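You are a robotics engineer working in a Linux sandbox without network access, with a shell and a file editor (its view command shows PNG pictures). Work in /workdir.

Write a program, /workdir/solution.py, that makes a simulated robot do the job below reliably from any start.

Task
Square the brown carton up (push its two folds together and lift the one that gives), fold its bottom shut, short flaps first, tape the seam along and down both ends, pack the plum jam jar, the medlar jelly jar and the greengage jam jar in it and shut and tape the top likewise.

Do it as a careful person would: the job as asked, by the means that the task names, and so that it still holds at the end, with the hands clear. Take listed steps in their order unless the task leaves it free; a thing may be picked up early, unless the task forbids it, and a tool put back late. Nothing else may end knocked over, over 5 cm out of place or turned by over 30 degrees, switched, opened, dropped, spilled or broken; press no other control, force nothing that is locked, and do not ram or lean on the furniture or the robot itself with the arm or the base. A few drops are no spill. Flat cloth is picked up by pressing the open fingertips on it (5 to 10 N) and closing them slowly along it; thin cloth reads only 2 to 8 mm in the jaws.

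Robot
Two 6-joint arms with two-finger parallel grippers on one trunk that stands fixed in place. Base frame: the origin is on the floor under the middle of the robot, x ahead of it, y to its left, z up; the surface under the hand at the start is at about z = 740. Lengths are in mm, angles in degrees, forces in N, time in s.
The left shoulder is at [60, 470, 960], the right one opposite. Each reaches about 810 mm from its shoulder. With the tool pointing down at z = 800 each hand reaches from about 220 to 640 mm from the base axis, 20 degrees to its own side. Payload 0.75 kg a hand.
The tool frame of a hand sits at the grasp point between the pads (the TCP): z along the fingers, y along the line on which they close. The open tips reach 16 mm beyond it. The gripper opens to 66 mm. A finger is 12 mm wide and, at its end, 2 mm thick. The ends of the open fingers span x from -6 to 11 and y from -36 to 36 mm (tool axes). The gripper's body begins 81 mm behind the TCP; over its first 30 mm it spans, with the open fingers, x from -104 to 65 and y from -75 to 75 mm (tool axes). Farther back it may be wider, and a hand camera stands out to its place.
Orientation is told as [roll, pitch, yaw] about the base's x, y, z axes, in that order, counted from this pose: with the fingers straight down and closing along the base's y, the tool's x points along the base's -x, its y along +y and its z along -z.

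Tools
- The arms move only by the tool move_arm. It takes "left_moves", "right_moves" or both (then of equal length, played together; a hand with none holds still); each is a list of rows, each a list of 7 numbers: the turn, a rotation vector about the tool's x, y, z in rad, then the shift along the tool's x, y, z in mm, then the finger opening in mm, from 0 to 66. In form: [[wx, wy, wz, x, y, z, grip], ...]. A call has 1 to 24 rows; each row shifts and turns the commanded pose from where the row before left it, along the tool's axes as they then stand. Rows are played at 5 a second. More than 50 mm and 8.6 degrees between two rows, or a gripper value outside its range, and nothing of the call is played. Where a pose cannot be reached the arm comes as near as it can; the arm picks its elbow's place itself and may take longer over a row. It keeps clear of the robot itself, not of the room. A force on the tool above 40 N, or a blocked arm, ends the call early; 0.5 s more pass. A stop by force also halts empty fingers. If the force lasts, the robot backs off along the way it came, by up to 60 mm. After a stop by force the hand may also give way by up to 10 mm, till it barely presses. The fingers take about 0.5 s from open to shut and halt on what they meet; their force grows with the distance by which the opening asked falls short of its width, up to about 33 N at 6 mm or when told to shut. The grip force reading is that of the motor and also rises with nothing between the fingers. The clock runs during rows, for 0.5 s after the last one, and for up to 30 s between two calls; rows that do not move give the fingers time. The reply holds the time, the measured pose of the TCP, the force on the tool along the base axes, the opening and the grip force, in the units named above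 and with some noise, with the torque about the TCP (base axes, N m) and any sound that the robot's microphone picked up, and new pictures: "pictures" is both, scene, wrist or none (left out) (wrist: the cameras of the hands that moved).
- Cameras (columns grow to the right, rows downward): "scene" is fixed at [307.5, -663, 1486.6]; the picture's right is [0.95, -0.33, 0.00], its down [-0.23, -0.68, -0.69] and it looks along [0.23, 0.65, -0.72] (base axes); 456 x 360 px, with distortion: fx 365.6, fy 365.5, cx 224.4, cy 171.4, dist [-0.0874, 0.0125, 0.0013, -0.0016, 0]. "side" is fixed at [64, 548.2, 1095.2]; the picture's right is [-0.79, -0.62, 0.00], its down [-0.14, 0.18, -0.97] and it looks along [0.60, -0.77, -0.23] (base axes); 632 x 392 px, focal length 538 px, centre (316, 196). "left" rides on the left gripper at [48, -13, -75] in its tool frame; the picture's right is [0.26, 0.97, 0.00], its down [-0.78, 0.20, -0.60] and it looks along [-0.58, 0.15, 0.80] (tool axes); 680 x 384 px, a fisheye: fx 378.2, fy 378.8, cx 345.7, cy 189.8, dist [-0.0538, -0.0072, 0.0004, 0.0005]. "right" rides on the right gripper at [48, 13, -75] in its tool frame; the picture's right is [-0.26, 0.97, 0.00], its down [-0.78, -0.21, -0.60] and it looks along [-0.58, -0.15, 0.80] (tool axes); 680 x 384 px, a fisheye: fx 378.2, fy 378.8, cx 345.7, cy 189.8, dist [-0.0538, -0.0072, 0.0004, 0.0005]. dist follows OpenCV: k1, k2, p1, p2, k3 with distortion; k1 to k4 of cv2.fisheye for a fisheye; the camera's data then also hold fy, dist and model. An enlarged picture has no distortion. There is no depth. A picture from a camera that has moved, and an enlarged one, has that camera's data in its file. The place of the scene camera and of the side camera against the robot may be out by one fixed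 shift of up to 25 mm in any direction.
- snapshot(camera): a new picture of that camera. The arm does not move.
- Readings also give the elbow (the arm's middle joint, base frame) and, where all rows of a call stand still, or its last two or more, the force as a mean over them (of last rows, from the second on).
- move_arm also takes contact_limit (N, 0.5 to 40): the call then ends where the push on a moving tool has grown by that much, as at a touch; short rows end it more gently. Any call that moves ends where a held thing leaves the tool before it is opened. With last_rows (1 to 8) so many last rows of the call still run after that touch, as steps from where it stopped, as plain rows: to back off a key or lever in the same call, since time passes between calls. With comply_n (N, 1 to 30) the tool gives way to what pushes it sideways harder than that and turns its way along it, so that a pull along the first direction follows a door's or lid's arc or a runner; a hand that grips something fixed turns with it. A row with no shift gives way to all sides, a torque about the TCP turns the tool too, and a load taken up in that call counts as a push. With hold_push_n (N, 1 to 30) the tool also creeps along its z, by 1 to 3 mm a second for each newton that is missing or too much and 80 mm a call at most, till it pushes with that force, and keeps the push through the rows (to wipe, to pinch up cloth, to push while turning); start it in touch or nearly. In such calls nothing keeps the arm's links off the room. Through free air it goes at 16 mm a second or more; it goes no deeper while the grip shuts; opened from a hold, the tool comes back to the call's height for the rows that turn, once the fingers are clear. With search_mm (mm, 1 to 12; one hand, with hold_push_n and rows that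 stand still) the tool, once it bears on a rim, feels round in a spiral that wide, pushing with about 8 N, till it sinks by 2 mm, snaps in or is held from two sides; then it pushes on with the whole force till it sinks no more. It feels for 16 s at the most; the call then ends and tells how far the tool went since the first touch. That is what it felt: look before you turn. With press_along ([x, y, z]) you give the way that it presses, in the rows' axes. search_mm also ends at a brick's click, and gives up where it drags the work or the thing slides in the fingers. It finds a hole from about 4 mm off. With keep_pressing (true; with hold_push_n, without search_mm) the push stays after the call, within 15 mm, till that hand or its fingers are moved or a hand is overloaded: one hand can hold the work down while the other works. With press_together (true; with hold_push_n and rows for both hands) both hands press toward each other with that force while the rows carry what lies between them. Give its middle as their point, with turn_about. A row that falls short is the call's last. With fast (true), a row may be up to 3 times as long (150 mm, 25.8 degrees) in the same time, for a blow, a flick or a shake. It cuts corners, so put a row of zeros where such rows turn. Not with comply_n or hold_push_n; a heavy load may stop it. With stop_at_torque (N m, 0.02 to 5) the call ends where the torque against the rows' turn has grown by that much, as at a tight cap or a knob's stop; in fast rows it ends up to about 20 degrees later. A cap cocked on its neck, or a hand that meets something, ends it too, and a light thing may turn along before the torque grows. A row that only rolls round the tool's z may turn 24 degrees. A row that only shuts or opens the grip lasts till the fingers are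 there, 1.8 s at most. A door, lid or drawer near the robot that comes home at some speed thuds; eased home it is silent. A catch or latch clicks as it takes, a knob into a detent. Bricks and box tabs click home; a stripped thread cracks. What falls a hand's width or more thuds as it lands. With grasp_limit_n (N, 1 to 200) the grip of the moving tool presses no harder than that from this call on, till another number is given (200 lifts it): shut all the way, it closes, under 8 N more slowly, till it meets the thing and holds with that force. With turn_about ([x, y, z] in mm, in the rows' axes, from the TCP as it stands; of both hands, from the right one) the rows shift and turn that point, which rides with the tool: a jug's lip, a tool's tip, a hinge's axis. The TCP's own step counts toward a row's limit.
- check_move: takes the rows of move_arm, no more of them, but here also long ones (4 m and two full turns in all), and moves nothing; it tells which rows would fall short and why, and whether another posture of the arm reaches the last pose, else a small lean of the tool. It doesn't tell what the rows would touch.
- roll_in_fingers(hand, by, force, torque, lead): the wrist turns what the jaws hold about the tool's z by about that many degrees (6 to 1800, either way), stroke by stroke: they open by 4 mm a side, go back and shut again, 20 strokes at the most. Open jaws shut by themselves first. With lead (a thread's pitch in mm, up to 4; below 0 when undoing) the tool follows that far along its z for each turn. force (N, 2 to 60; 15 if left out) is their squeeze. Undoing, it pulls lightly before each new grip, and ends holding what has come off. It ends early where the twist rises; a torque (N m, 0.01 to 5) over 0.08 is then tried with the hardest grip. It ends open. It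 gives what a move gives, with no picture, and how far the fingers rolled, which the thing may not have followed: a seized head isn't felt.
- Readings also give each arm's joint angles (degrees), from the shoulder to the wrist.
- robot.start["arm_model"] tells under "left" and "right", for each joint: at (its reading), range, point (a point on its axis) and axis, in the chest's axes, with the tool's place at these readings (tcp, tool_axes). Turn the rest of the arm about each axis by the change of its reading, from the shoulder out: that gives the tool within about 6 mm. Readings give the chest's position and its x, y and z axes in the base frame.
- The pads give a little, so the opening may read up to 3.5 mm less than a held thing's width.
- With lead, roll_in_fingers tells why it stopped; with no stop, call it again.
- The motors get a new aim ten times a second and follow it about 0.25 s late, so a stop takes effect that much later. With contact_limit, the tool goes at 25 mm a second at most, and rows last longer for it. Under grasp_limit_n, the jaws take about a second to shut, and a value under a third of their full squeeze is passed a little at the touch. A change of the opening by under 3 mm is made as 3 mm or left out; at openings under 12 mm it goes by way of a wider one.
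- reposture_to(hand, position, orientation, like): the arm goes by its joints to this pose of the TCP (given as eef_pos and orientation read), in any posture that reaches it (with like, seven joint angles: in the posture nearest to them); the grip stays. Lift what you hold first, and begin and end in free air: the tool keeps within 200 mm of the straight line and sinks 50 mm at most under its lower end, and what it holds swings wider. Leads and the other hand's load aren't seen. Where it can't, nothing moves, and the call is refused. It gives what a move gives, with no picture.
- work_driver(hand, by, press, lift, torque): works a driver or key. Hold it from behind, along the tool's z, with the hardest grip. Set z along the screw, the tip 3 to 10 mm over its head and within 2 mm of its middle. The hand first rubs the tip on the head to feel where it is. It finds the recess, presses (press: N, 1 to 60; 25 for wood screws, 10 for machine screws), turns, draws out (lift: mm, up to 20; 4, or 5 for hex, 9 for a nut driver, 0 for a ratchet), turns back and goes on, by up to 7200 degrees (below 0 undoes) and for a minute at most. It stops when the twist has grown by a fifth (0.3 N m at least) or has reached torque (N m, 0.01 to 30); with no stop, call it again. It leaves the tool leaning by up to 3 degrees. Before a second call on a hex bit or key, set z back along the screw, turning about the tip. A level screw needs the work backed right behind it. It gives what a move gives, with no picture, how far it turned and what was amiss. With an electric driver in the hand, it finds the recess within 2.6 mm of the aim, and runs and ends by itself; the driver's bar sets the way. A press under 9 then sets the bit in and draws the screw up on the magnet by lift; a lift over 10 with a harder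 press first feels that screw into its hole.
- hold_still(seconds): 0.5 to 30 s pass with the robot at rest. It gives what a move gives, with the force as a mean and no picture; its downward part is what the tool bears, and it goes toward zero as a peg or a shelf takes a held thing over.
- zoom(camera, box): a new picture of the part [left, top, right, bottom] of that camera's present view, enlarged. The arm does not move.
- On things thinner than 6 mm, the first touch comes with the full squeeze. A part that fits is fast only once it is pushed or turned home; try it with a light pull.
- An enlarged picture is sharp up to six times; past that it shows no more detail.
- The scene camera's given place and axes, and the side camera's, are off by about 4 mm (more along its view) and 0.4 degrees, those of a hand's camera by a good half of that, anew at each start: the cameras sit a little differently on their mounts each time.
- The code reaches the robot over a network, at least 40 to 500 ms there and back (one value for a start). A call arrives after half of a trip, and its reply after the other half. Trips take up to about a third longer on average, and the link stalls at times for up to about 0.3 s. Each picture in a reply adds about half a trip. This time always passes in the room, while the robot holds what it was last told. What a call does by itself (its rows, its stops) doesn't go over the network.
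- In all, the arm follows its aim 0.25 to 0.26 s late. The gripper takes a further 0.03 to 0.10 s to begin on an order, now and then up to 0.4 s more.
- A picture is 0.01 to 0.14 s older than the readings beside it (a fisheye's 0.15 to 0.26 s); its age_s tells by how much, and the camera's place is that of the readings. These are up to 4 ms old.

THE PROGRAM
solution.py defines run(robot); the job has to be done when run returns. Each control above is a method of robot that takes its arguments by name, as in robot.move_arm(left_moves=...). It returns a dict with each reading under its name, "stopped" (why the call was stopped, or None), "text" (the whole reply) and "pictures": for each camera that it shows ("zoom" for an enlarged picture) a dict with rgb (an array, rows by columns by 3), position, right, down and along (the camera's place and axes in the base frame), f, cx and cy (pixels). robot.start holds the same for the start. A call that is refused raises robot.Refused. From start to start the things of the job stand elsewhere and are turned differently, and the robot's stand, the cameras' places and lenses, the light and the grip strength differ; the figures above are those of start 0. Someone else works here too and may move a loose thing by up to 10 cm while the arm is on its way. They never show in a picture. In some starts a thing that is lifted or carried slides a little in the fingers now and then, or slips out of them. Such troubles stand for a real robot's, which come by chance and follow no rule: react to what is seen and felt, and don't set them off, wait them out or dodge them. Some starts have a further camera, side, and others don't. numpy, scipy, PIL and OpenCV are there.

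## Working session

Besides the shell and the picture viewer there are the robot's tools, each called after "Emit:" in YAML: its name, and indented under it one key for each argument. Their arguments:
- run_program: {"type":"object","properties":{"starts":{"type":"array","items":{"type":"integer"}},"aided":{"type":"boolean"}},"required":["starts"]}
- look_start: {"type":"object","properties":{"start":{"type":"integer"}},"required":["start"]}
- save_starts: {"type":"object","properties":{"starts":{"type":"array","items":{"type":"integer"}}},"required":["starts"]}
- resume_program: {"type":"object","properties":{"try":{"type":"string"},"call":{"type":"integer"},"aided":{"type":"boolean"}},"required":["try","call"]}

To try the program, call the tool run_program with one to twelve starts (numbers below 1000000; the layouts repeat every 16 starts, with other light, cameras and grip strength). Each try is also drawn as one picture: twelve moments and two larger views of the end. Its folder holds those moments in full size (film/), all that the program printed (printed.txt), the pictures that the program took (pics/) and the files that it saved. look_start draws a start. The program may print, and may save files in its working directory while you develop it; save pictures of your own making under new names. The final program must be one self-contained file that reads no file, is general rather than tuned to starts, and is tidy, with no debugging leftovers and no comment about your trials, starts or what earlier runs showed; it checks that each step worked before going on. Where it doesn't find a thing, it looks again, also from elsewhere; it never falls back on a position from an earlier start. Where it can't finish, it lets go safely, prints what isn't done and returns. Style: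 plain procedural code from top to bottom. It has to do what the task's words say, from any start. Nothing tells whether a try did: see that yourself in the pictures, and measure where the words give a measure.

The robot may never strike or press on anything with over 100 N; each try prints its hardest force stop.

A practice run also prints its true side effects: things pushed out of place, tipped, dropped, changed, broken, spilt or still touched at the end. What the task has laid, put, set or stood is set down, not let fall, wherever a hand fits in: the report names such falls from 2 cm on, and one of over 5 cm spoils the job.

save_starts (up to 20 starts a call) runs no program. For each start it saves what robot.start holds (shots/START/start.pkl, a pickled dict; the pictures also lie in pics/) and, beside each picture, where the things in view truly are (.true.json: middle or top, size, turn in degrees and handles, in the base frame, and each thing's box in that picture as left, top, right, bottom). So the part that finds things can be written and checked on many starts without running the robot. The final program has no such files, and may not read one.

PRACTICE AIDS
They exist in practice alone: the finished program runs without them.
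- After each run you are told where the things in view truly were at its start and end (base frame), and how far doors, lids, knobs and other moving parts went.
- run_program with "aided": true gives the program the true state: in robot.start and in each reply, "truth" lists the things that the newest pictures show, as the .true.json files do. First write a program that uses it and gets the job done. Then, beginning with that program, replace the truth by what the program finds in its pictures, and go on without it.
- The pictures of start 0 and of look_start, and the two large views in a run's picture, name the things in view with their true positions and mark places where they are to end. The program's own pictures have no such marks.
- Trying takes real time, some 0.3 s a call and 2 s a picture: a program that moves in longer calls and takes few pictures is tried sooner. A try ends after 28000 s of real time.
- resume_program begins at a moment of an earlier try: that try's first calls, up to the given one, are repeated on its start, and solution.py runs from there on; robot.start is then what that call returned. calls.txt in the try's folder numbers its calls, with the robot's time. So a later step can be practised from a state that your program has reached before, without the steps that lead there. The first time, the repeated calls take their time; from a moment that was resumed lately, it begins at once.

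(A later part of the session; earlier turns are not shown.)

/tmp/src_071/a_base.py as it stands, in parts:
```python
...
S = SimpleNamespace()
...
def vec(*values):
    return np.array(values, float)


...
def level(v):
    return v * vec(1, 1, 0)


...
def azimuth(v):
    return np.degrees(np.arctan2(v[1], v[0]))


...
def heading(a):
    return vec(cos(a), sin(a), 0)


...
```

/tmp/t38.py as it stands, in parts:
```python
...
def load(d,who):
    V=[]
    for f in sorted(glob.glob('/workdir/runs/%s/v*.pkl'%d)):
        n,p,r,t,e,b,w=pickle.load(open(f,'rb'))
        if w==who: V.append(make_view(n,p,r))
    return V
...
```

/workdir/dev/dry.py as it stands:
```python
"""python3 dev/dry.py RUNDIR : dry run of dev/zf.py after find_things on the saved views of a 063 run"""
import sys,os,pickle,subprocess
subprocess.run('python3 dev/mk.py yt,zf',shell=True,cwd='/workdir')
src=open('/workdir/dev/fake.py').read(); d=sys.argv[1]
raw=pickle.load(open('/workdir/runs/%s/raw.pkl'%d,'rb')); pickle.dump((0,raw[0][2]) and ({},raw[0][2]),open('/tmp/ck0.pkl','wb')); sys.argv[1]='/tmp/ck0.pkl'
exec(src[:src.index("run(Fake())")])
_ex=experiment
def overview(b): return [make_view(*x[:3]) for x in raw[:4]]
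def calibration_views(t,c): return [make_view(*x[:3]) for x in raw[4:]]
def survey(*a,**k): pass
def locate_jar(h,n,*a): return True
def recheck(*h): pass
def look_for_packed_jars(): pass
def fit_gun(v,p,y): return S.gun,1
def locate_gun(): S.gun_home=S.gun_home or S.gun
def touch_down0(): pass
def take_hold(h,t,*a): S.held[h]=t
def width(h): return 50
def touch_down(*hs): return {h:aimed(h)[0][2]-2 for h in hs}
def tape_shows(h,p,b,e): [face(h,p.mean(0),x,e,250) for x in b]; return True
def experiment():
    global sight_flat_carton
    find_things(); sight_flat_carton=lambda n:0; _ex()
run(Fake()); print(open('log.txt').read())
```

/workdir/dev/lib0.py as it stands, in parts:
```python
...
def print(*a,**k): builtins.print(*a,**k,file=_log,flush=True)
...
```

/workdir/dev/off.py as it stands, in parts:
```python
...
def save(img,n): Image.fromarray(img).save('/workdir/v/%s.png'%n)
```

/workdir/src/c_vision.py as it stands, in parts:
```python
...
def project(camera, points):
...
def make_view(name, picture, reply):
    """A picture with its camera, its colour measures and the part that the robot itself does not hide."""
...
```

```bash
cd /workdir; cat src/e_box.py src/f_flaps.py src/i_job.py; python3 dev/vm.py 072_start0 flip 3 0.8; ls v/a.png
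```

```text
# ---------------------------------------------------------------- the standing carton

WORK_BEARING, PACK_BEARING, PACK_PLACE = -27, 0, vec(370, 50, 0)
HALF_HEIGHT = 48 + CARD / 2


def work_place():
    """Where both arms reach the carton well, and the tape gun stays clear of the leaflet."""
    return vec(np.clip(S.back - 160, 342, 360), -108, 0)


def seam():
    """The level direction of the seam, away from the robot, and the direction to its left."""
    along = unit(level(S.box.axes[:, 0]))
    along = along * np.sign(along @ heading(WORK_BEARING))
    return along, np.cross(Z, along)


def upper_flap(side):
    return max(WALLS, key=lambda wall: wall_frame(S.box, wall)[2] @ side), upper_end(S.box)


def crease(side):
    return hinge(S.box, *upper_flap(side))


def flap_angle(side):
    return S.box.flaps.get(upper_flap(side), 0)


def set_flaps(angle, *sides):
    S.box.flaps.update({upper_flap(side): angle for side in sides})
    put_carton(S.box)


def lead_by_flap(place, bearing):
    """Takes the open carton by an upright long flap and leads it to a place."""
    box, (along, left) = S.box, seam()
    spot = on_flap(crease(-left), flap_angle(-left), 48, -CARD / 2)
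    swing, start = wrap(bearing - azimuth(along)), level(box.middle)

    def pose(axes, share, height):
        W = turn(Z * swing * share)
        return start + (place - start) * share + W @ (spot - start) + Z * height, W @ axes

    choices = [tool_axes(-Z, camera) for camera in (along, -along)]
    number, q = posture("right", [[pose(axes, 0, 60)] + [pose(axes, t, 0) for t in (0, .5, 1)] for axes in choices], 36, but=["carton"])
    axes = choices[number]
    travel("right", q, 36)
    recheck("right")
    go("right", pose(axes, 0, 30))
    settle("right")
    go("right", pose(axes, 0, 0), speed=10)
    take_hold("right", "carton")
    go("right", *[pose(axes, t, 5) for t in np.linspace(0, 1, 7)], speed=10, spin=3)
    settle("right")
    go("right", pose(axes, 1, 0))
    let_go("right", 36)
    go("right", pose(axes, 1, 60))
    put_carton(carton(place + Z * box.middle[2], turn(Z * swing) @ box.axes, box.square, box.flaps))
    survey()


def carry_box(place, bearing, overturn=False):
    """Takes the carton between both hands' fingertips and slides it to a place, or turns it over on the way."""
    box, (along, left) = S.box, seam()
    swing, first = wrap(bearing - azimuth(along)), 0 if overturn else 180
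    start, landed = box.middle + along * 20 - Z * 16 * cos(first), place + Z * (TABLE + HALF_HEIGHT if overturn else box.middle[2])
    end = landed + Z * 16 - heading(bearing) * 20 * cos(first)

    def pose(hand, middle, roll, yaw, slant, gap=0):
        W, lean = turn(Z * yaw), 10 * cos(roll)
        out, up = W @ left * SIDE[hand], W @ turn(left * (roll + slant)) @ Z
        return middle + out * (WIDTH / 2 + CARD + 1 + gap), tool_axes(-out * cos(lean) - up * sin(lean), up)

    def way(sense):
        steps = [(start + (end - start) * t, sense * (first + (180 - first) * t), swing * t) for t in np.linspace(0, 1, 13)]
        return steps[:1] + [(level(p) + Z * 912, *angles) for p, *angles in steps] + [(end + Z * 8, *steps[-1][1:])] if overturn else steps

    slants, senses = (0, 18, -18), (1, -1)
    for sense in senses:
        try:
            chosen = {h: posture(h, [[pose(h, *step, slant) for step in way(sense)] for slant in slants], but=["carton"], other=NOWHERE)
                      for h in HANDS}
            break
        except Trouble:
            if sense == senses[-1]:
                raise
    steps = way(sense)

    def both(step, gap=0, force=0):
        return {h: (pose(h, *step, slants[chosen[h][0]], gap), 66, -turn(Z * step[2]) @ left * SIDE[h] * force) for h in HANDS}

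    for hand in HANDS:
        travel(hand, joints_for(hand, both(steps[0], 30)[hand][0], flip_of(chosen[hand][1]))[0], 66)
    recheck(*HANDS)
    carried_box = carton(landed, turn(Z * swing) @ turn(left * (180 - first)) @ box.axes, box.square, box.flaps)
    S.maybe = [carried_box]
    glide(both(steps[0], 6))
    settle(*HANDS)
    glide(both(steps[0], 0, 1), both(steps[0], 0, 10), speed=3)
    for step in steps[1:]:
        glide(both(step, 0, 10), speed=10, spin=4)
        for hand in HANDS:
            correct(hand, 2, .6)
    last = steps[-1][1:]
    glide(both((end - Z * 2, *last), 0, 10), speed=3)
    truth("carried")  #D
    slacken(*HANDS)
    glide(both((end, *last)), both((end + Z * 5, *last), 30), speed=6)
    put_carton(carried_box)
    S.maybe = [box]
    survey()


def stand_at(place, bearing, end):
    """Sees to it that the carton stands at a place with its top (end 1) or its bottom (end -1) up."""
    for k in range(6):
        tube = max(S.box.flaps.values(), default=0) < 35
        if not standing(S.box) and tube:
            square_up()
            upend()
        elif not standing(S.box):
            break
        elif upper_end(S.box) != end:
            carry_box(place, bearing, True)
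        elif max(norm(level(S.box.middle - place)), 2 * abs(wrap(bearing - azimuth(seam()[0])))) < 15 - 3 * min(S.tries, 2) + 2 * k:
            return
        else:
            (lead_by_flap if tube else carry_box)(place, bearing)
    raise Trouble("the carton does not stand as it should")


# ---------------------------------------------------------------- folding the flaps

def short_pusher(hand, angle, above=2, height=0):
    """The waypoint at which a fingertip bears on a short flap: the right's on the far one, the left's on the near one.

    The fingers are apart at first, so that the pad grips the card and the walls cannot skew away.
    """
    along, left = seam()
    line = crease(-SIDE[hand] * along)
    out, opening = line[2], np.interp(angle, (63, 84), (30, 0))
    axes = leaning(out, 40, np.cross(out, Z)) if hand == "left" else leaning(turn(Z * -15) @ out, 28, np.cross(Z, out))
    aside, inward = 4 - 40 * out @ left, -axes[:, 1] * np.sign(axes[:, 1] @ out)
    return goal(hand, (on_flap(line, angle, 54 - angle / 14, above) + left * aside + inward * opening / 2 + Z * height, axes), opening)


def holder(tilt, s, height):
    """The right hand's pose in the gap between the short flaps, leaning toward the far one by tilt."""
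    along, left = seam()
    axes = turn(left * tilt) @ leaning(-left, 15 - .7 * tilt, left)
    return S.box.middle + along * s - left * 22 + Z * (44.5 + height), axes


def fold_short_flaps():
    """Pushes both short flaps over at once, so that the carton stays where it is, and creases them."""
    def both(*step):
        return short_pusher("left", *step) | short_pusher("right", *step)

    for hand in HANDS:
        way = [short_pusher(hand, *step)[hand][0] for step in ((0, 14, 50), (0,), (105,))]
        travel(hand, posture(hand, [way + [holder(26, 0, -12), holder(0, 0, -12)] * (hand == "right")], 30, but=["carton"])[1], 30)
    recheck(*HANDS)
    glide(both(0, 12, 25))
    settle(*HANDS)
    glide(both(0, 10))
    force_through(*map(both, np.linspace(0, 105, 11)), both(105), speed=6)
    truth("short held")  #D
    slacken("right")
    force_through(both(88), both(88))


def wedge_short_flaps():
    """The right fingertips slide off the far flap's edge and sink. Spread between both edges, the fingers keep both flaps down."""
    along, left = seam()
    for tilt, s, height, opening in ((26, 32, 4, 0), (26, 17, -7, 0), (26, 3, -12, 0), (26, -5, -12, 28),
                                     (20, -5, -12, 37), (13, -5, -12, 45), (6, 0, -12, 49), (0, 0, -12, 53)):
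        force_through(goal("right", holder(tilt, s, height), opening, along * tilt / 12 * (opening > 0)) | goal("left"), speed=4, spin=3)
    if S.reply["right_ft_force"][2] > 17:
        raise Trouble("a short flap jams")
    grip("right", min(width("right") + 3, 53))
    slacken("left")
    glide(short_pusher("left", 88, 12), speed=10)
    shift("left", Z * 45 - along * 45, speed=10)
    truth("wedged")  #D
    set_flaps(90, along, -along)


def fold_long_flaps(wedged):
    """The left hand folds the left flap and backs that wall with its other finger, while the right one folds the right flap."""
    along, left = seam()

    def fork(angle, above, axes):
        return on_flap(crease(left), angle, 46, above) + unit(left - Z) * 33, axes

    def pusher(angle, above):
        return on_flap(crease(-left), angle, 54, above), leaning(-left, 42, left)

    choices = [leaning(left, 45, camera) for camera in (along, -along)]
    ways = [[moved(fork(0, 30, axes), Z * 20), fork(0, 0, axes), fork(90, 0, axes)] for axes in choices]
    number, q = posture("left", ways, but=["carton"])
    travel("left", q, 66)
    go("left", fork(0, 15, choices[number]))
    settle("left")
    force_through(*[goal("left", fork(min(angle, 90), 1, choices[number])) for angle in range(0, 111, 10)], speed=6)
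    truth("left long")  #D
    set_flaps(90, left)
    if wedged:
        slacken("right")
        grip("right", 36)
        go("right", holder(0, 0, 85))
    travel("right", posture("right", [[moved(pusher(0, 35), Z * 20), pusher(0, 0), pusher(90, 0)]], 0, but=["carton"])[1], 0)
    go("right", pusher(0, 15))
    settle("right")
    force_through(*[goal("right", pusher(min(angle, 90), 1.5)) | goal("left") for angle in range(0, 111, 10)], speed=6)
    truth("right long")  #D
    slacken(*HANDS)
    glide({hand: (moved(aimed(hand), Z * 60 + left * SIDE[hand] * 45), None, None) for hand in HANDS})
    set_flaps(50, left, -left)
    set_flaps(88, along, -along)


def flap_shapes():
    """The carton as it may be after folding some of its upper flaps."""
    along, left = seam()
    keys = [upper_flap(side) for side in (along, -along, left, -left)]
    return [carton(S.box.middle, S.box.axes, S.box.square, {**S.box.flaps, **dict(zip(keys, angles))})
            for angles in ((88, 88, 50, 50), (88, 88, 50, 0), (88, 88, 0, 50), (62, 62, 0, 0), (0, 0, 0, 0))]


def shut_flaps(end):
    stand_at(work_place(), WORK_BEARING, end)
    along, left = seam()
    S.maybe, wedged = flap_shapes(), max(flap_angle(left), flap_angle(-left)) < 30
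    if wedged:
        fold_short_flaps()
        wedge_short_flaps()
    fold_long_flaps(wedged)
    survey(8, 12)
    if min(flap_angle(left), flap_angle(-left)) < 35 or min(flap_angle(along), flap_angle(-along)) < 70:
        raise Trouble("the flaps are not folded")


# ---------------------------------------------------------------- the job

def raise_hand(hand):
    p, R = aimed(hand)
    for way in (Z * 60 - R[:, 2] * 30, Z * 60, -R[:, 2] * 40):
        try:
            return glide(goal(hand, push=STILL), goal(hand, (p + way, R)), speed=10)
        except Trouble:
            pass


def back_off():
    """Takes the hands off the work, puts back what they hold and brings the arms to rest."""
    slacken(*HANDS)
    glide({hand: (None, None, STILL) for hand in HANDS})
    for hand in HANDS:
        thing = S.held[hand]
        if thing == "jar" and not S.weight[hand]:
            put_jar(S.taken[0], jar_at(where(hand)[0]))
        if thing == "tape gun" and not S.weight[hand]:
            put_gun(gun_at(*where(hand)[0][:2], azimuth(S.gun[1][:, 0])))
        if thing == "carton" or not S.weight[hand]:
            let_go(hand, max(S.opening[hand], min(width(hand) + 20, 66)))
        raise_hand(hand)
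    for hand in HANDS:
        if S.held[hand] == "jar":
            set_jar_down(hand, S.jars[S.taken[0]], S.taken[1])
        if S.held[hand] == "tape gun":
            rest("left")
            return_gun()
        rest(hand)


def attempt(step):
    """Does a step. Where it goes wrong, backs off, looks at the carton anew and tries again. Tells whether it is done."""
    for S.tries in range(8):
        try:
            if S.tries:
                back_off()
            if S.tries and step is not find_things:
                survey(12, 12)
            step()
            return True
        except (Trouble, S.robot.Refused) as trouble:
            print("Trouble: %s." % trouble)
            note("TROUBLE", step.__name__, str(trouble), "t", str(S.reply["time_s"]))  #D
    return False


STEPS = (("find the things", find_things), ("move the jars aside", park_jars), ("lay the carton ready", place_flat_carton),
         ("square it up", square_up), ("stand it bottom up", lambda: stand_at(work_place(), WORK_BEARING, -1)),
         ("fold its bottom shut", lambda: shut_flaps(-1)), ("tape its bottom", tape_seam), ("pack the jars", pack_jars),
         ("fold its top shut", lambda: shut_flaps(1)), ("tape its top", tape_seam), ("put the tape gun back", stow_gun))


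def run(robot):
    begin(robot)
    done = 0
    done = resumed()  #D
    while done < len(STEPS) and attempt(STEPS[done][1]):
        done += 1
        checkpoint(done)  #D
    print("Not done: %s." % ", ".join(words for words, _ in STEPS[done:]) if STEPS[done:] else "The carton is packed and taped.")
    try:
        back_off() if STEPS[done:] else rest(*HANDS)
    except (Trouble, robot.Refused) as trouble:
        print("The arms stay where they are: %s." % trouble)
v004.pkl right 264.2; v005.pkl right 267.0; v006.pkl right 270.2; v/a.png
```

View /workdir/v/a.png

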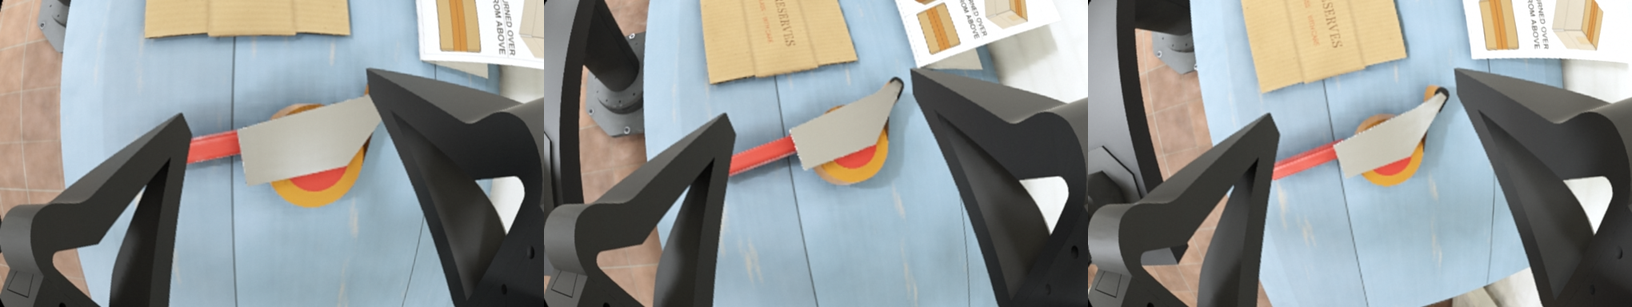

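```bash
cd /workdir; cat src/g_jars.py src/d_start.py; cat dev/lib.py
```

```text
# ---------------------------------------------------------------- the jars

PARKING = [vec(x, y, TABLE) for x, y in ((590, 400), (500, 400), (545, 315), (500, 490), (590, 490), (630, 310), (410, 480))]
HANDOVER = [vec(x, y, TABLE) for x, y in ((440, 60), (360, 100), (520, 60), (330, 20), (450, 150), (520, 170))]

# A jar's place in the carton (along the seam, to its left), the hand camera's bearing from the seam and the tool's lean.
SLOTS = ((-20, 38, 290, 15), (27, 0, 120, 10), (-20, -38, 70, 20))

# How the tool may lean from the axis of a jar that stands, and of one that has tipped over.
LEANS = {True: (15, 25, 35, 45, 55), False: (55, 45, 65, 80, 95, 110, 125, 135)}


def jar_at(place, yaw=None):
    """The pose of the foot of a jar that stands at a place, or lies there with its lid toward yaw."""
    if yaw is None:
        return level(place) + Z * TABLE, np.eye(3)
    return level(place) + Z * (TABLE + JAR_RADIUS) - heading(yaw) * JAR_HEIGHT / 2, tool_axes(heading(yaw), Z)


def jar_middle(jar):
    return jar[0] + jar[1] @ Z * JAR_HEIGHT / 2


def upright(jar):
    return bool(jar[1][2, 2] > .5)


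def put_jar(name, jar):
    S.jars[name], S.things[name] = jar, [(jar_middle(jar), jar[1], vec(JAR_RADIUS, JAR_RADIUS, JAR_HEIGHT / 2))]


def find_jar(views, name, lying):
    """The jar's pose, if the views show it standing or lying as asked near where it was."""
    marks, yaws = (lying_jar_marks(name), range(0, 360, 15)) if lying else (jar_marks(name), [0])
    place, yaw, score = search(views, marks, jar_middle(S.jars[name]), 130 + 40 * len(views), yaws, 3)

    def jar(x):
        return jar_at(place + vec(*x[:2], 0), yaw + x[2] if lying else None)

    x, _, share = fit_outline(views, lambda view, x: (view, solids(jar(x), JAR_PARTS)), vec(8, 8, 12), (16, 10, 6, 4, 2.5, 1.5))
    note(name, jar_middle(jar(x)), lying and yaw + x[2], score, share)  #D
    return jar(x) if score > .5 and share > (.85 if lying else .7) else None


def lid_way(hand, jar):
    """The direction of a lying jar's lid. Of its two ends, only that is chequered."""
    middle, (up, across, axis) = jar_middle(jar), jar[1].T
    near = axis * np.sign(axis @ (SHOULDER[hand] - middle))
    face(hand, middle, azimuth(near), 48, 270)
    view = look(hand)
    disc = np.vstack([ring(STILL, radius, 2 * radius) for radius in (5, 10, 15)]) @ np.array([up, across, axis])
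    light = sample(view.light, project(view, middle + near * JAR_HEIGHT / 2 + disc))
    note("   checks", np.abs(np.diff(light)).mean())  #D
    return near if np.abs(np.diff(light)).mean() > .05 else -near


def locate_jar(hand, name, bearings=(None, 180, 120, 240)):
    """Finds a jar anew, from where the hand stands or else from farther off. Tells whether it is about where it was."""
    views, before = [], S.jars[name]
    for bearing in bearings:
        if bearing:
            face(hand, jar_middle(before), bearing, 68, 380)
        views.append(look(hand))
        jar = find_jar(views, name, False) or (len(views) > upright(before) and find_jar(views, name, True))
        if jar:
            same = norm(jar_middle(jar) - jar_middle(before)) < 25 and abs(jar[1][:, 2] @ before[1][:, 2]) > .9
            put_jar(name, jar)
            if not upright(jar):
                lid = before[1][:, 2] if same else lid_way(hand, jar)
                put_jar(name, jar_at(jar_middle(jar), azimuth(jar[1][:, 2] * (jar[1][:, 2] @ lid))))
            return same
    raise Trouble("the %s is not to be seen" % name)


def jar_pose(jar, spin, lean):
    """The pose that holds a jar by its lid, or by its body where the tool leans far from its axis toward the camera."""
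    axes = jar[1] @ turn(Z * spin)
    return jar[0] + axes @ (Z * 52 - vec(7, 0, 17) * ramp(lean, 20, 45)), axes @ turn(Y * lean) @ tool_axes(-Z, X)


def over(pose, height, aside=0):
    """A pose raised without moving the fingers sideways, and drawn aside so that the camera sees the place."""
    x, y, z = pose[1].T
    return moved(pose, unit(Z - y * y[2]) * height + (unit(level(x)) - 2 * level(z)) * aside)


def jar_posture(hand, name, jar, lean, height, aside, opening):
    """The spin about a jar's axis at which a hand comes down best on it, and its joint angles at a height over it."""
    poses = {spin: jar_pose(jar, spin, lean) for spin in range(0, 360, 15)}
    spins = [spin for spin, pose in poses.items() if block_gap(carried(hand_balls(hand, 66), pose), FIXED) > 4]
    ways = [[over(poses[spin], *step) for step in ((height, aside), (height,), (-3,))] for spin in spins]
    number, q = posture(hand, ways, opening, but=[name], least=2, spare=6)
    return spins[number], q


def plan_pick(hand, name, leans):
    jar = S.jars[name]
    return first_that_works(lambda lean: jar_posture(hand, name, jar, lean, 70, 30, 66), leans or LEANS[upright(jar)])


def pick_jar(hand, name, leans=None):
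    """Takes a jar and lifts it off the table, at the first of the leans that the arm can. Returns that."""
    for _ in range(3):
        lean, (spin, q) = plan_pick(hand, name, leans)
        travel(hand, q, 66)
        settle(hand)
        stayed = locate_jar(hand, name)
        pose = jar_pose(S.jars[name], spin, lean)
        if stayed and min(joints_for(hand, over(pose, z), flip_of(q))[1] for z in (0, 45)) > 3:
            break
    else:
        raise Trouble("the %s does not stay in reach" % name)
    if norm(S.aim[hand] - q) > 1:
        travel(hand, q, 66)
    go(hand, over(pose, 45), over(pose, 22))
    settle(hand)
    go(hand, pose, speed=8)
    settle(hand)
    if norm(lag(hand)) > 7:
        raise Trouble("the fingers do not go down round the %s" % name)
    take_hold(hand, "jar")
    del S.things[name]
    foot, axes = S.jars[name]
    S.taken, S.weight[hand] = (name, spin, lean), 1.5
    S.load[hand] = np.array([[*(foot + axes @ Z * z - pose[0]) @ pose[1], 28] for z in (24, 40)])
    go(hand, moved(pose, Z * 25), speed=8)
    return lean


def set_jar_down(hand, jar, spin):
    name, _, lean = S.taken
    pose = jar_pose(jar, spin, lean)
    travel(hand, posture(hand, [[moved(pose, Z * 25), pose]], 48)[1], pace=.6)
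    settle(hand)
    go(hand, moved(pose, -Z * 3), speed=4)
    let_go(hand, 66)
    put_jar(name, jar)
    go(hand, over(pose, 50))


def move_jar(hand, name, spots):
    """Takes a jar to a free spot. One that cannot be stood up from its hold is laid there with its lid toward the left arm."""
    rest(OTHER[hand])
    lean = pick_jar(hand, name)
    others = [block for blocks in S.things.values() for block in blocks]
    spots = [foot for foot in spots if block_gap(np.r_[foot + Z * 30, JAR_RADIUS][None], others) > 28]
    places = [jar_at(foot, None if lean < 70 else azimuth(SHOULDER["left"] - foot) + swing) for swing in (0, 60, -60) for foot in spots]
    jar, (spin, _) = first_that_works(lambda jar: jar_posture(hand, name, jar, lean, 25, 0, 48), places)
    set_jar_down(hand, jar, spin)


def park_jars():
    """Stands the jars that are not yet packed aside, where the left hand reaches them."""
    def distance(name):
        return norm(level(S.jars[name][0] - SHOULDER["left"]))

    def parked(name):
        x, y, _ = S.jars[name][0]
        return upright(S.jars[name]) and y > 295 and x + y > 780 and distance(name) < 610

    loose = [name for name in JARS if name not in S.packed]
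    for name in loose * bool(S.tries):
        locate_jar("left", name, (180, 120, 240))
    for _ in range(12):
        astray = sorted((name for name in loose if not parked(name)), key=distance)
        if not astray:
            return rest(*HANDS)
        choices = [(hand, name) for hand in HANDS for name in astray if hand == "right" or distance(name) < 720]
        hand, name = first_that_works(lambda choice: plan_pick(*choice, None), choices)[0]
        move_jar(hand, name, S.parking if hand == "left" else HANDOVER)
        rest("right")
    raise Trouble("the jars do not stay aside")


def pack_jar(name, slot):
    along, left = seam()
    s, w, bearing, lean = slot
    floor = level(S.box.middle) + Z * (TABLE + 2 * CARD)
    pose = jar_pose((floor + along * s + left * w, np.eye(3)), azimuth(along) + bearing, lean)
    inward = (floor - pose[0]) * vec(.3, .3, 0)
    pick_jar("left", name, [lean])
    back = turn(np.cross(Z, unit(level(SHOULDER["left"] - floor))) * 10)
    way = [(pose[0] + inward + Z * 178, back @ pose[1]), moved(pose, inward + Z * 95), moved(pose, Z * 72), pose]
    travel("left", posture("left", [way], 48, but=["carton"])[1], pace=.6)
    settle("left")
    recheck("right")
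    go("left", *way[1:3], speed=10)
    settle("left")
    go("left", moved(pose, Z * 10), speed=6)
    settle("left")
    go("left", moved(pose, -Z * 2), speed=3)
    truth("in", ("scene",), ["left"])  #D
    let_go("left", 58)
    S.packed.append(name)
    go("left", *way[2::-1], speed=12)


def look_for_packed_jars():
    """Lists the jars whose lids show in the carton from above."""
    views = []
    for bearing in (60, 150):
        face("left", S.box.middle, bearing, 85, 330)
        views.append(look("left"))
        found = {name: search(views, packed_jar_marks(name), S.box.middle, 110, step=3) for name in JARS}
        note("inside", found)  #D
        seen = [name for name, (place, _, score) in found.items()
                if score > .55 and (np.abs((place - level(S.box.middle)) @ S.box.axes) < vec(LENGTH / 2, 50, WIDTH / 2)).all()]
        if set(seen) >= set(S.packed):
            break
    S.packed = seen
    for name in seen:
        S.things.pop(name, None)


def pack_jars():
    stand_at(PACK_PLACE, PACK_BEARING, 1)
    if S.tries:
        look_for_packed_jars()
    park_jars()
    face("right", S.box.middle, -100, 45, 470)
    for name, slot in zip(JARS, SLOTS):
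        if name not in S.packed:
            pack_jar(name, slot)
    look_for_packed_jars()
    if len(S.packed) < len(JARS):
        raise Trouble("not all jars are in the carton")
    survey(8, 10)


# ---------------------------------------------------------------- finding the things

# Till they are found, low things may lie anywhere, and the leaflet may stand anywhere at the back.
UNSEEN = [(vec(500, 0, TABLE), np.eye(3), vec(500, 900, 75)), (vec(760, -150, TABLE), np.eye(3), vec(250, 500, 270))]
OVERVIEW = {"left": ((430, 0), (430, 300)), "right": ((430, -170), (430, -480))}


def varied_postures(hand, target, count):
    """Joint angles, as unlike one another as can be, at which a hand's camera faces a target."""
    distance = max(380, norm(level(target - SHOULDER[hand])) - 260)
    q, room = map(np.array, zip(*[joints_for(hand, camera_pose(hand, target, heading(bearing), elevation, distance, roll), 1)
                                  for bearing in range(0, 360, 30) for elevation in (45, 60, 80) for roll in range(0, 360, 30)]))
    q = q[(room > 12) & (q[:, 4] > 25) & (np.abs(q[:, 3]) < 110)]
    q = q[clearance(hand, q, 66, obstacles()) > 35]
    chosen = [q[norm(q - S.aim[hand]).argmin()]]
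    while len(chosen) < count:
        chosen.append(q[norm((q[:, None] - chosen) * vec(2, 2, 2, 1.5, 1.5, .6)).min(1).argmax()])
    for k in range(1, count):
        chosen[k:] = sorted(chosen[k:], key=lambda c: np.abs((c - chosen[k - 1]) / PACE).max())
    return chosen


def overview(bearing):
    views = []
    for hand in HANDS:
        for x, y in OVERVIEW[hand]:
            face(hand, vec(x, y, TABLE), 180 - SIDE[hand] * bearing, 72, 420)
            views.append(look(hand))
        rest(hand)
    return views


def calibration_views(target, count):
    views = []
    for hand in HANDS:
        for q in varied_postures(hand, target, count):
            travel(hand, q, 66)
            views.append(look(hand))
        rest(hand)
    return views


def sight_flat_carton(count):
    """Calibrates both arms on the flat carton. Returns the views."""
    views = calibration_views(S.box.middle, count)
    place, yaw, _ = search(views, carton_marks(S.box), S.box.middle, 140, azimuth(S.box.axes[:, 0]) + np.arange(-30, 31, 3), 6)
    before = S.errors
    place, agreeing = calibrate(views, vec(*place[:2], yaw))
    note("calibrated", place, agreeing, *[S.errors[h][0] for h in HANDS])  #D
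    if agreeing < count - 2:
        S.errors = before
        raise Trouble("the views of the flat carton do not agree")
    put_carton(flat_carton(*place))
    return list(map(placed, views))


def slot_light(views, box):
    """How light the flat carton is where the slots between its upper flaps should be, the darker half of it."""
    slots = box.middle + np.array([(-30, s * v, 6) for v in range(60, 115, 6) for s in (1, -1)]) @ box.axes.T
    found = [sample(v.light, project(v, slots))[sample(v.clear, project(v, slots)) > .99] for v in views]
    return np.mean(np.concatenate(found))


def find_things():
    S.things = {"unseen": UNSEEN}
    views = overview((0, 30, -25)[S.tries % 3])
    place, yaw, score = search(views, carton_marks(flat_carton(0, 0, 0)), vec(400, -120, 0), 280, range(-160, 20, 3), 6)
    if score < .3:
        raise Trouble("the carton is not to be seen")
    put_carton(flat_carton(*place[:2], yaw))
    views = sight_flat_carton(6 + S.tries) + list(map(placed, views))
    put_carton(min((flat_carton(*S.box.middle[:2], azimuth(S.box.axes[:, 0]) + t) for t in (0, 180)), key=lambda box: slot_light(views, box)))
    jars = {name: search(views, jar_marks(name), vec(450, 150, 0), 330) for name in JARS}
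    gun = search(views, GUN_MARKS, vec(440, -480, 0), 260, range(0, 360, 4))
    leaflet = search(views, LEAFLET_MARKS, vec(650, -150, 0), 240, range(-30, 31, 2), 5)
    note(jars, gun, leaflet)  #D
    if min(found[2] for found in (gun, leaflet, *jars.values())) < .3:
        raise Trouble("a jar, the tape gun or the leaflet is not to be seen")
    del S.things["unseen"]
    for name, found in jars.items():
        put_jar(name, jar_at(found[0]))
    put_gun(gun_at(*gun[0][:2], gun[1]))
    W = turn(Z * leaflet[1])
    axes = W @ tool_axes(LEAFLET_SLOPE, X)
    S.things["leaflet"] = [(leaflet[0] + Z * TABLE + axes @ vec(20, 0, LEAFLET_LENGTH / 2), axes, vec(20, LEAFLET_WIDTH / 2 + 8, LEAFLET_LENGTH / 2))]
    S.back = leaflet[0][0] - LEAFLET_WIDTH / 2 * abs(W[0, 1])
    S.parking = [foot for foot in PARKING if shows(views, "other", ring(foot, 45)).mean() < -.1]
import glob,pickle,sys
exec(''.join(open(f).read() for f in sorted(glob.glob('/workdir/src/[a-y]_*.py'))))
def note(*a): pass
from PIL import Image
np.set_printoptions(precision=1,suppress=True,linewidth=150)
S.errors={h:np.zeros((3,6)) for h in HANDS}; S.load={h:np.zeros((0,4)) for h in HANDS}; S.things={}
def refresh(v):
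    "recompute the colour measures of an old view"
    import inspect
    pic=dict(rgb=v.rgb,position=v.position,right=v.axes[:,0],down=v.axes[:,1],along=v.axes[:,2],f=1,cx=0,cy=0)
    rep=pickle.load(open('/workdir/shots/0/start.pkl','rb')); w=make_view('scene',pic,rep); v.tones=w.tones; v.light=w.light; return v
_h=open('/workdir/dev/h.py').read(); D=SimpleNamespace(last={},T={},flaps={},square=90.,fake=True)
exec(_h[_h.index('def true_box'):_h.index('def truth')])
```

```bash
cd /workdir; cat dev/h.py | head -120; cat dev/yt.py; cat dev/mk.py
```

```text
# ---------------------------------------------------------------- dev harness
import sys, pickle, builtins, base64, traceback, time
from PIL import Image
_log = open('log.txt', 'w')
def _f(a):
    if isinstance(a, dict): return ' '.join('%s:%s' % (k if not isinstance(k, tuple) else k[0][0] + 'tb'[k[1] < 0], _f(v)) for k, v in a.items())
    if isinstance(a, (list, tuple, np.ndarray)): return '(' + ' '.join(_f(x) for x in a) + ')'
    if isinstance(a, (float, np.floating)): return ('%.2f' % a).rstrip('0').rstrip('.') if abs(a) < 1 else ('%.1f' % a).replace('.0', '') if abs(a) < 20 else '%.0f' % a
    return str(a)
def note(*a): builtins.print(*[_f(x) for x in a], file=_log, flush=True)
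D = SimpleNamespace(last={}, raw=[], n=0, T={}, flaps={}, square=2., fake=False, side=1, dense=False)
def shot(cam, name):
    r = S.robot.snapshot(camera=cam); D.n += 1
    for t in r.get('truth') or []: D.T[t['name']] = t
    if not D.fake: Image.fromarray(r['pictures'][cam]['rgb']).save('%02d_%s.png' % (D.n, name))
    return r
def true_box(T):
    for n, t in T.items():
        w = n.split()
        if n.endswith('wall'): D.square = 180 - t['now'] if 'back' in n else t['now']
        if n.endswith('flap'): D.flaps[w[2], 1 if w[3] == 'top' else -1] = t['now']
    box = carton(np.zeros(3), np.eye(3), D.square, D.flaps); a = []; b = []
    for n, t in T.items():
        w = n.split()
        if n == 'brown carton' or n.endswith('wall'): a.append(wall_frame(box, w[2] if len(w) > 2 else 'front')[0]); b.append(t['centre'])
        if n.endswith('flap'):
            k = w[2], 1 if w[3] == 'top' else -1; H = hinge(box, *k); a += [H[0], on_flap(H, D.flaps[k], 35.3, -CARD / 2)]; b += [t['pivot'], t['centre']]
    if len(a) < 4: return None
    a = np.array(a); b = np.array(b); R = Rotation.align_vectors(b - b.mean(0), a - a.mean(0))[0].as_matrix()
    return carton(b.mean(0) - R @ a.mean(0), R, D.square, D.flaps)
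def show(box): return 'C', np.round(box.middle), 'yaw', azimuth(box.axes[:, 0]), 'up', np.round(box.axes[:, 1] * 57.3), 'sq', box.square, {k: round(v) for k, v in box.flaps.items() if abs(v) > 2.5}
def truth(tag, cams=('side',), hands=HANDS):
    if D.fake: return getattr(S, 'box', None)
    D.T = {} if cams else dict(D.last)
    for c in cams:
        try: shot(c, tag)
        except S.robot.Refused: shot('scene', tag)
    box = true_box(D.T)
    note(tag, *(show(box) if box else ()), *[x for h in hands for x in (h[0].upper(), np.round(lag(h)), np.round(S.reply[h + '_ft_force']), round(width(h)))])
    return box
def zoom_at(cam, P, rad, name):
    if D.fake: return
    r = S.robot.snapshot(camera=cam); v = make_view(cam, r['pictures'][cam], S.reply); u = project(v, P); k = v.focal[0] * rad / norm(P - v.position); H, W = v.rgb.shape[:2]
    r = S.robot.zoom(camera=cam, box=[int(b) for b in (max(0, u[0] - k * W / H), max(0, u[1] - k), min(W, u[0] + k * W / H), min(H, u[1] + k))]); D.n += 1
    Image.fromarray(r['pictures']['zoom']['rgb']).save('%02d_%s.png' % (D.n, name))
def checkpoint(name):
    S.ck=name; wait(.5); name=str(name); note('CK', name, 't', str(S.reply['time_s']))
    pickle.dump(({k: v for k, v in vars(S).items() if k != 'robot'}, D.flaps, D.square), open('ck_%s.pkl' % name, 'wb'))
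def keep(name, obj):
    if not D.fake: pickle.dump(obj, open(name + '.pkl', 'wb'))
_play0=play; SERVO=[]
def play(track, **o):
    r=_play0(track, **o); who=sys._getframe(1).f_code.co_name
    if r: SERVO.extend((who,h,S.aim[h],S.lead[h],S.trim[h].copy(),S.joints[h],S.reply[h+'_ft_force'],S.push[h],S.reply[h+'_wrist_torque'],S.command[h]) for h in track[0])
    return r
def look(name):
    wait(.5); r=S.robot.snapshot(camera=name); v=make_view(name,r['pictures'][name],S.reply); D.n+=1
    D.last={**(D.last if D.n-getattr(D,'lastn',0)==1 else {}),**{t['name']:t for t in r.get('truth') or []}}; D.lastn=D.n
    keep('v%03d'%D.n,(name,r['pictures'][name],{k:x for k,x in S.reply.items() if k not in('pictures','truth')},r.get('truth'),S.errors,getattr(S,'box',None),sys._getframe(1).f_code.co_name))
    return v
def my_state(): return STATE[min(STATE,key=lambda t:abs(t-S.robot.start['time_s']))]
def resumed():
    if not STATE: return 0
    s, D.flaps, D.square = pickle.loads(base64.b64decode(my_state()[0])); vars(S).update(s); take(S.robot.start); return S.ck
_run=run
def run(robot):
    try:
        S.robot=robot
        if STATE and my_state()[1]: globals()['experiment']=globals()[my_state()[1]]
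        if 'experiment' in globals(): begin(robot); S.tries=0; resumed(); experiment()
        else: _run(robot)
    except Exception: note(*[l.strip() for l in traceback.format_exc().split('\n') if l.strip(' ~^')][-9:]) if not D.fake else traceback.print_exc()
    keep('servo',SERVO)
OFF=vec(5,-1.5,0)
def roller_truth():
    if D.fake or not D.dense or (aimed('right')[0]-S.box.middle)@seam()[0]<-30: return
    D.T={t['name']:t for t in S.robot.snapshot(camera='scene')['truth']}
    if 'red tape gun' not in D.T: D.T.update({t['name']:t for t in S.robot.snapshot(camera='right')['truth']})
    t=D.T.get('red tape gun'); b=true_box(D.T)
    if not t or not b: return
    c,h=np.array(t['centre']),np.array(t['handles'][0]); p,R=where('right'); O0,G0=held_gun(S.seat,twist_of(R,S.push['right'])); O0=p+R@O0; G0=R@G0
    def f(x):
        G=turn(x)@G0; return np.r_[(G@vec(93.4,17,0)-(c-h)),np.degrees(np.arccos(G[2,2]))-t['tilt'],x*.02]
    G=turn(least_squares(f,np.zeros(3)).x)@G0; r=c-G@vec(-138.5,50.5,-1)
    a=unit(level(b.axes[:,0])); a=a*np.sign(a@heading(-20)); B=np.array([a,Z,np.cross(a,Z)]); u,v,w=(B@G).T
    note('   TRUE roller',np.round(B@(r-b.middle-Z*49.75)),'e',np.degrees(np.arctan2(-u[1],u[0])),'axis',np.degrees(w[:2]),'model err',np.round(B@(O0-S.box.middle-r+b.middle)),'box',np.round(B@(b.middle-S.box.middle)),wrap(azimuth(a)-azimuth(seam()[0])))
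def fake_hooks():
    global see_gun
    see_gun=lambda:1
    if STATE:
        global locate_gun, fit_gun
        def locate_gun(): S.gun_home=S.gun_home or S.gun
        def fit_gun(v,p,y,*a): return S.gun,1
        global take_hold
        def take_hold(h,t,*a): S.held[h]=t
        global width
        def width(h): return 50
"""python3 dev/mk.py EXP1,EXP2 [runs/X/ck_name.pkl[:function] ...] : builds the dev solution.py, prints the resume calls"""
import sys,glob,pickle,base64,os,re
src=''.join(open(f).read() for f in sorted(glob.glob('/workdir/src/[a-y]_*.py')))
state={}
for a in sys.argv[2:]:
    f,_,fn=a.partition(':'); s=pickle.load(open(f,'rb')); t=s[0]['reply']['time_s']; pickle.dump(s,open('/tmp/ck.pkl','wb')); s[0].pop('reply'); state[round(t,1)]=base64.b64encode(pickle.dumps(s)).decode(),fn
    d=os.path.dirname(f); c=[l.split()[0] for l in open(d+'/calls.txt') if abs(float(l.split()[1])-t)<.06]; print('resume',os.path.basename(d),c)
open('/workdir/solution.py','w').write(src+open('/workdir/dev/h.py').read()+'STATE=%r\n'%state+''.join(open('/workdir/dev/%s.py'%f).read() for f in sys.argv[1].split(',')))
```

```bash
cd /workdir; cat > dev/gunmap.py <<'E'
exec(open('/workdir/dev/lib.py').read())
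out=[]
for f in sorted(glob.glob('runs/072_start0/v*.pkl')):
    name,pic,rep,T,err,box,caller=pickle.load(open(f,'rb')); S.errors=err
    t=[x for x in T or [] if x['name']=='red tape gun']
    if not t: continue
    t=t[0]; v=make_view(name,pic,rep); c,h=np.array(t['centre']),np.array(t['handles'][0]); side=1 if t['tilt']<90 else -1
    yaw=azimuth(c-h)-side*10.3; print(f,caller,c,yaw,side)
    g=level(c+vec(-2,3,0))+Z*796+(np.arange(-170,171,.8)[None,:,None]*heading(yaw)+np.arange(90,-91,-.8)[:,None,None]*heading(yaw+90))
    uv=project(v,g).astype(np.float32); im=cv2.remap(v.rgb,uv[...,0],uv[...,1],cv2.INTER_LINEAR)
    tn=np.stack([cv2.remap(v.tones[k].astype(np.float32),uv[...,0],uv[...,1],cv2.INTER_LINEAR) for k in('red','orange','white')],-1)*255
    for a in (im,):
        for k in range(-150,151,50): cv2.line(a,(int((k+170)/.8),0),(int((k+170)/.8),6),(0,0,0),1)
        for k in range(-50,51,50): cv2.line(a,(0,int((90-k)/.8)),(8,int((90-k)/.8)),(0,0,0),1)
    out.append(np.vstack([im,tn.astype(np.uint8)]))
Image.fromarray(np.hstack(out[:4])).save('v/a.png')
E
python3 dev/gunmap.py
```

```text
runs/072_start0/v001.pkl locate_gun [ 539. -491.  769.] 10.044101255918388 1
runs/072_start0/v004.pkl flip [ 539. -485.  767.] 10.3 -1
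runs/072_start0/v005.pkl flip [ 538. -483.  767.] 9.696908805619469 -1
runs/072_start0/v006.pkl flip [ 538. -483.  767.] 10.3 -1
runs/072_start0/v009.pkl locate_gun [ 540. -490.  769.] 10.607980471009657 1
```

View /workdir/v/a.png

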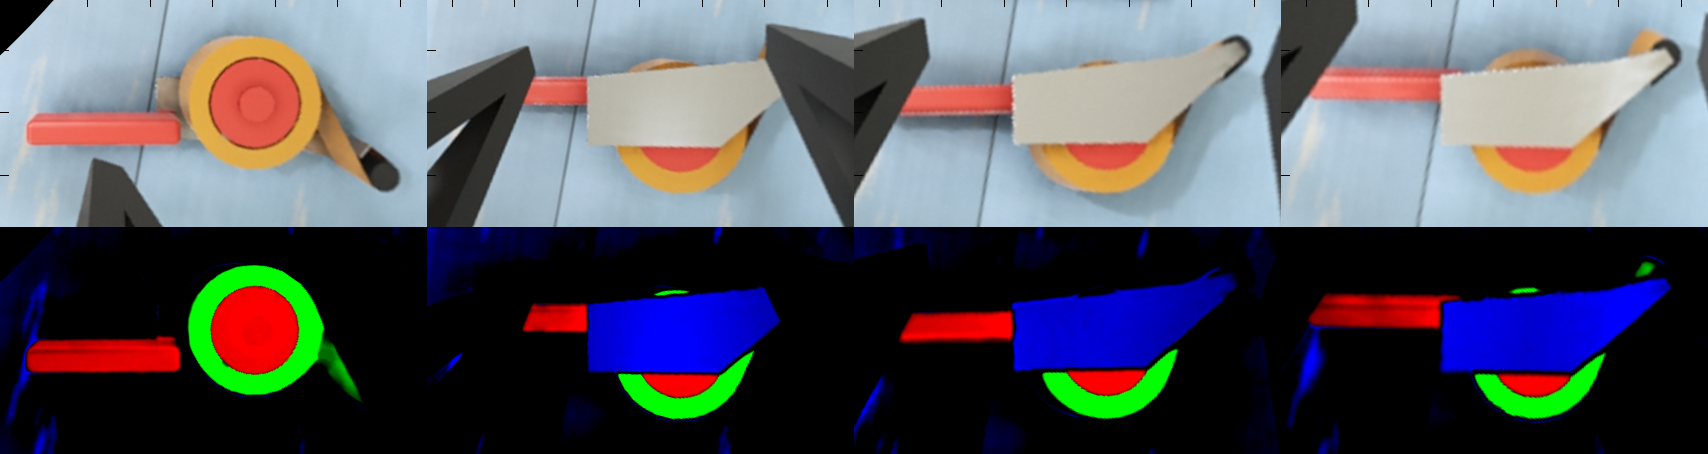

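```bash
cd /workdir; for s in 0 23; do grep -n -B2 "cannot reach" runs/071_start$s/log.txt | head -8 | cut -c1-200; done; cat dev/dr.sh; cat dev/fake.py | head -70
```

```text
303-tape (0 40 46 55 63 69 64 57 54 63 0 -0 -0)
304-tape (-0 -0 0 30 37 40 49 61 66 65 55 0 0)
305:TROUBLE tape_seam the left arm cannot reach t 2102.3
--
312-tape (0 40 44 52 62 69 67 60 53 61 0 -0 -0)
313-tape (-0 -0 0 29 37 41 50 61 66 65 58 0 0)
314:TROUBLE tape_seam the left arm cannot reach t 2161.3
--
528-tape (-0 0 0 59 64 70 72 77 -6 -7 63 68 0)
529-tape (-0 0 0 39 50 56 65 70 -7 -7 67 60 0)
530:TROUBLE tape_seam the left arm cannot reach t 4083.0
--
535-tape (-0 0 0 60 65 69 74 73 -7 -8 60 66 0)
536-tape (-0 0 0 38 51 59 65 70 -7 -7 67 59 0)
537:TROUBLE tape_seam the left arm cannot reach t 4136.7
--
for s in ${@:-0 6 13 14}; do echo == $s; python3 dev/dry.py 063_start$s 2>&1 | grep -E "HIT|posture|Trouble|Error|REACH|line " | sed -E 's/. carton:-[0-9]+ //g' | grep -E "^HIT (. |arms)|^[^H]" | cut -c1-130 | sort | uniq -c | sort -rn | head -24; done
"""dry run of the dev solution.py from the checkpoint last built in: kinematics only"""
import sys,os,pickle
src=open('/workdir/solution.py').read(); os.makedirs('/tmp/fk',exist_ok=True); os.chdir('/tmp/fk')
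exec(compile(src,'solution.py','exec')); D.fake=True
r0=pickle.load(open(sys.argv[1] if len(sys.argv)>1 else '/tmp/ck.pkl','rb')); r0=r0[0]['reply'] if 'reply' in r0[0] else r0[1]
class Fake:
    Refused=KeyboardInterrupt
    def __init__(s): s.n=0; s.first=True; s.start=r0
    def reply(s):
        r=dict(r0,text='',stopped=None,pictures={})
        for h in HANDS:
            p,R=links(h,S.aim[h])[:2]; r[h+'_eef_pos']=p; r[h+'_orientation']=Rotation.from_matrix(R@TOOL_DOWN).as_euler('xyz',degrees=True); r[h+'_joint angles']=np.insert(S.aim[h],2,0); r[h+'_gripper_width']=S.opening[h]; r[h+'_grip_force']=0
        return r
    def move_arm(s,**k): return s.reply()
    snapshot=zoom=hold_still=move_arm
    def reposture_to(s,hand,like,**k): S.aim[hand]=np.delete(like,2); return s.reply()
_play=play
def play(track,**o):
    w={}
    for st in track:
        q={h:st[h][:2] if h in st else (S.aim[h],S.opening[h]) for h in HANDS}; B={h:arm_balls(h,*q[h]) for h in HANDS}; g={'arms':ball_gap(*B.values())-6}
        for h in st:
            b=B[h][18:40]; g[h[0]+' fixed']=block_gap(b,FIXED)-6
            for n,bl in S.things.items(): g[h[0]+' '+n]=block_gap(b,bl)-2
        for k,v in g.items(): w[k]=min(w.get(k,0),round(float(v)))
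    w={k:v for k,v in w.items() if v<0}
    if w:
        f=sys._getframe(1)
        while f.f_code.co_name in('glide','shift','grip','settle','travel','go','force_through'): f=f.f_back
        note('HIT',w,src.split('\n')[f.f_lineno-1].strip()[:60])
    return _play(track,**o)
def look(name): return None
def fit_carton(views,box,*a,**k): return box,1
if 'fake_hooks' in globals(): fake_hooks()
run(Fake()); print(open('log.txt').read())
```

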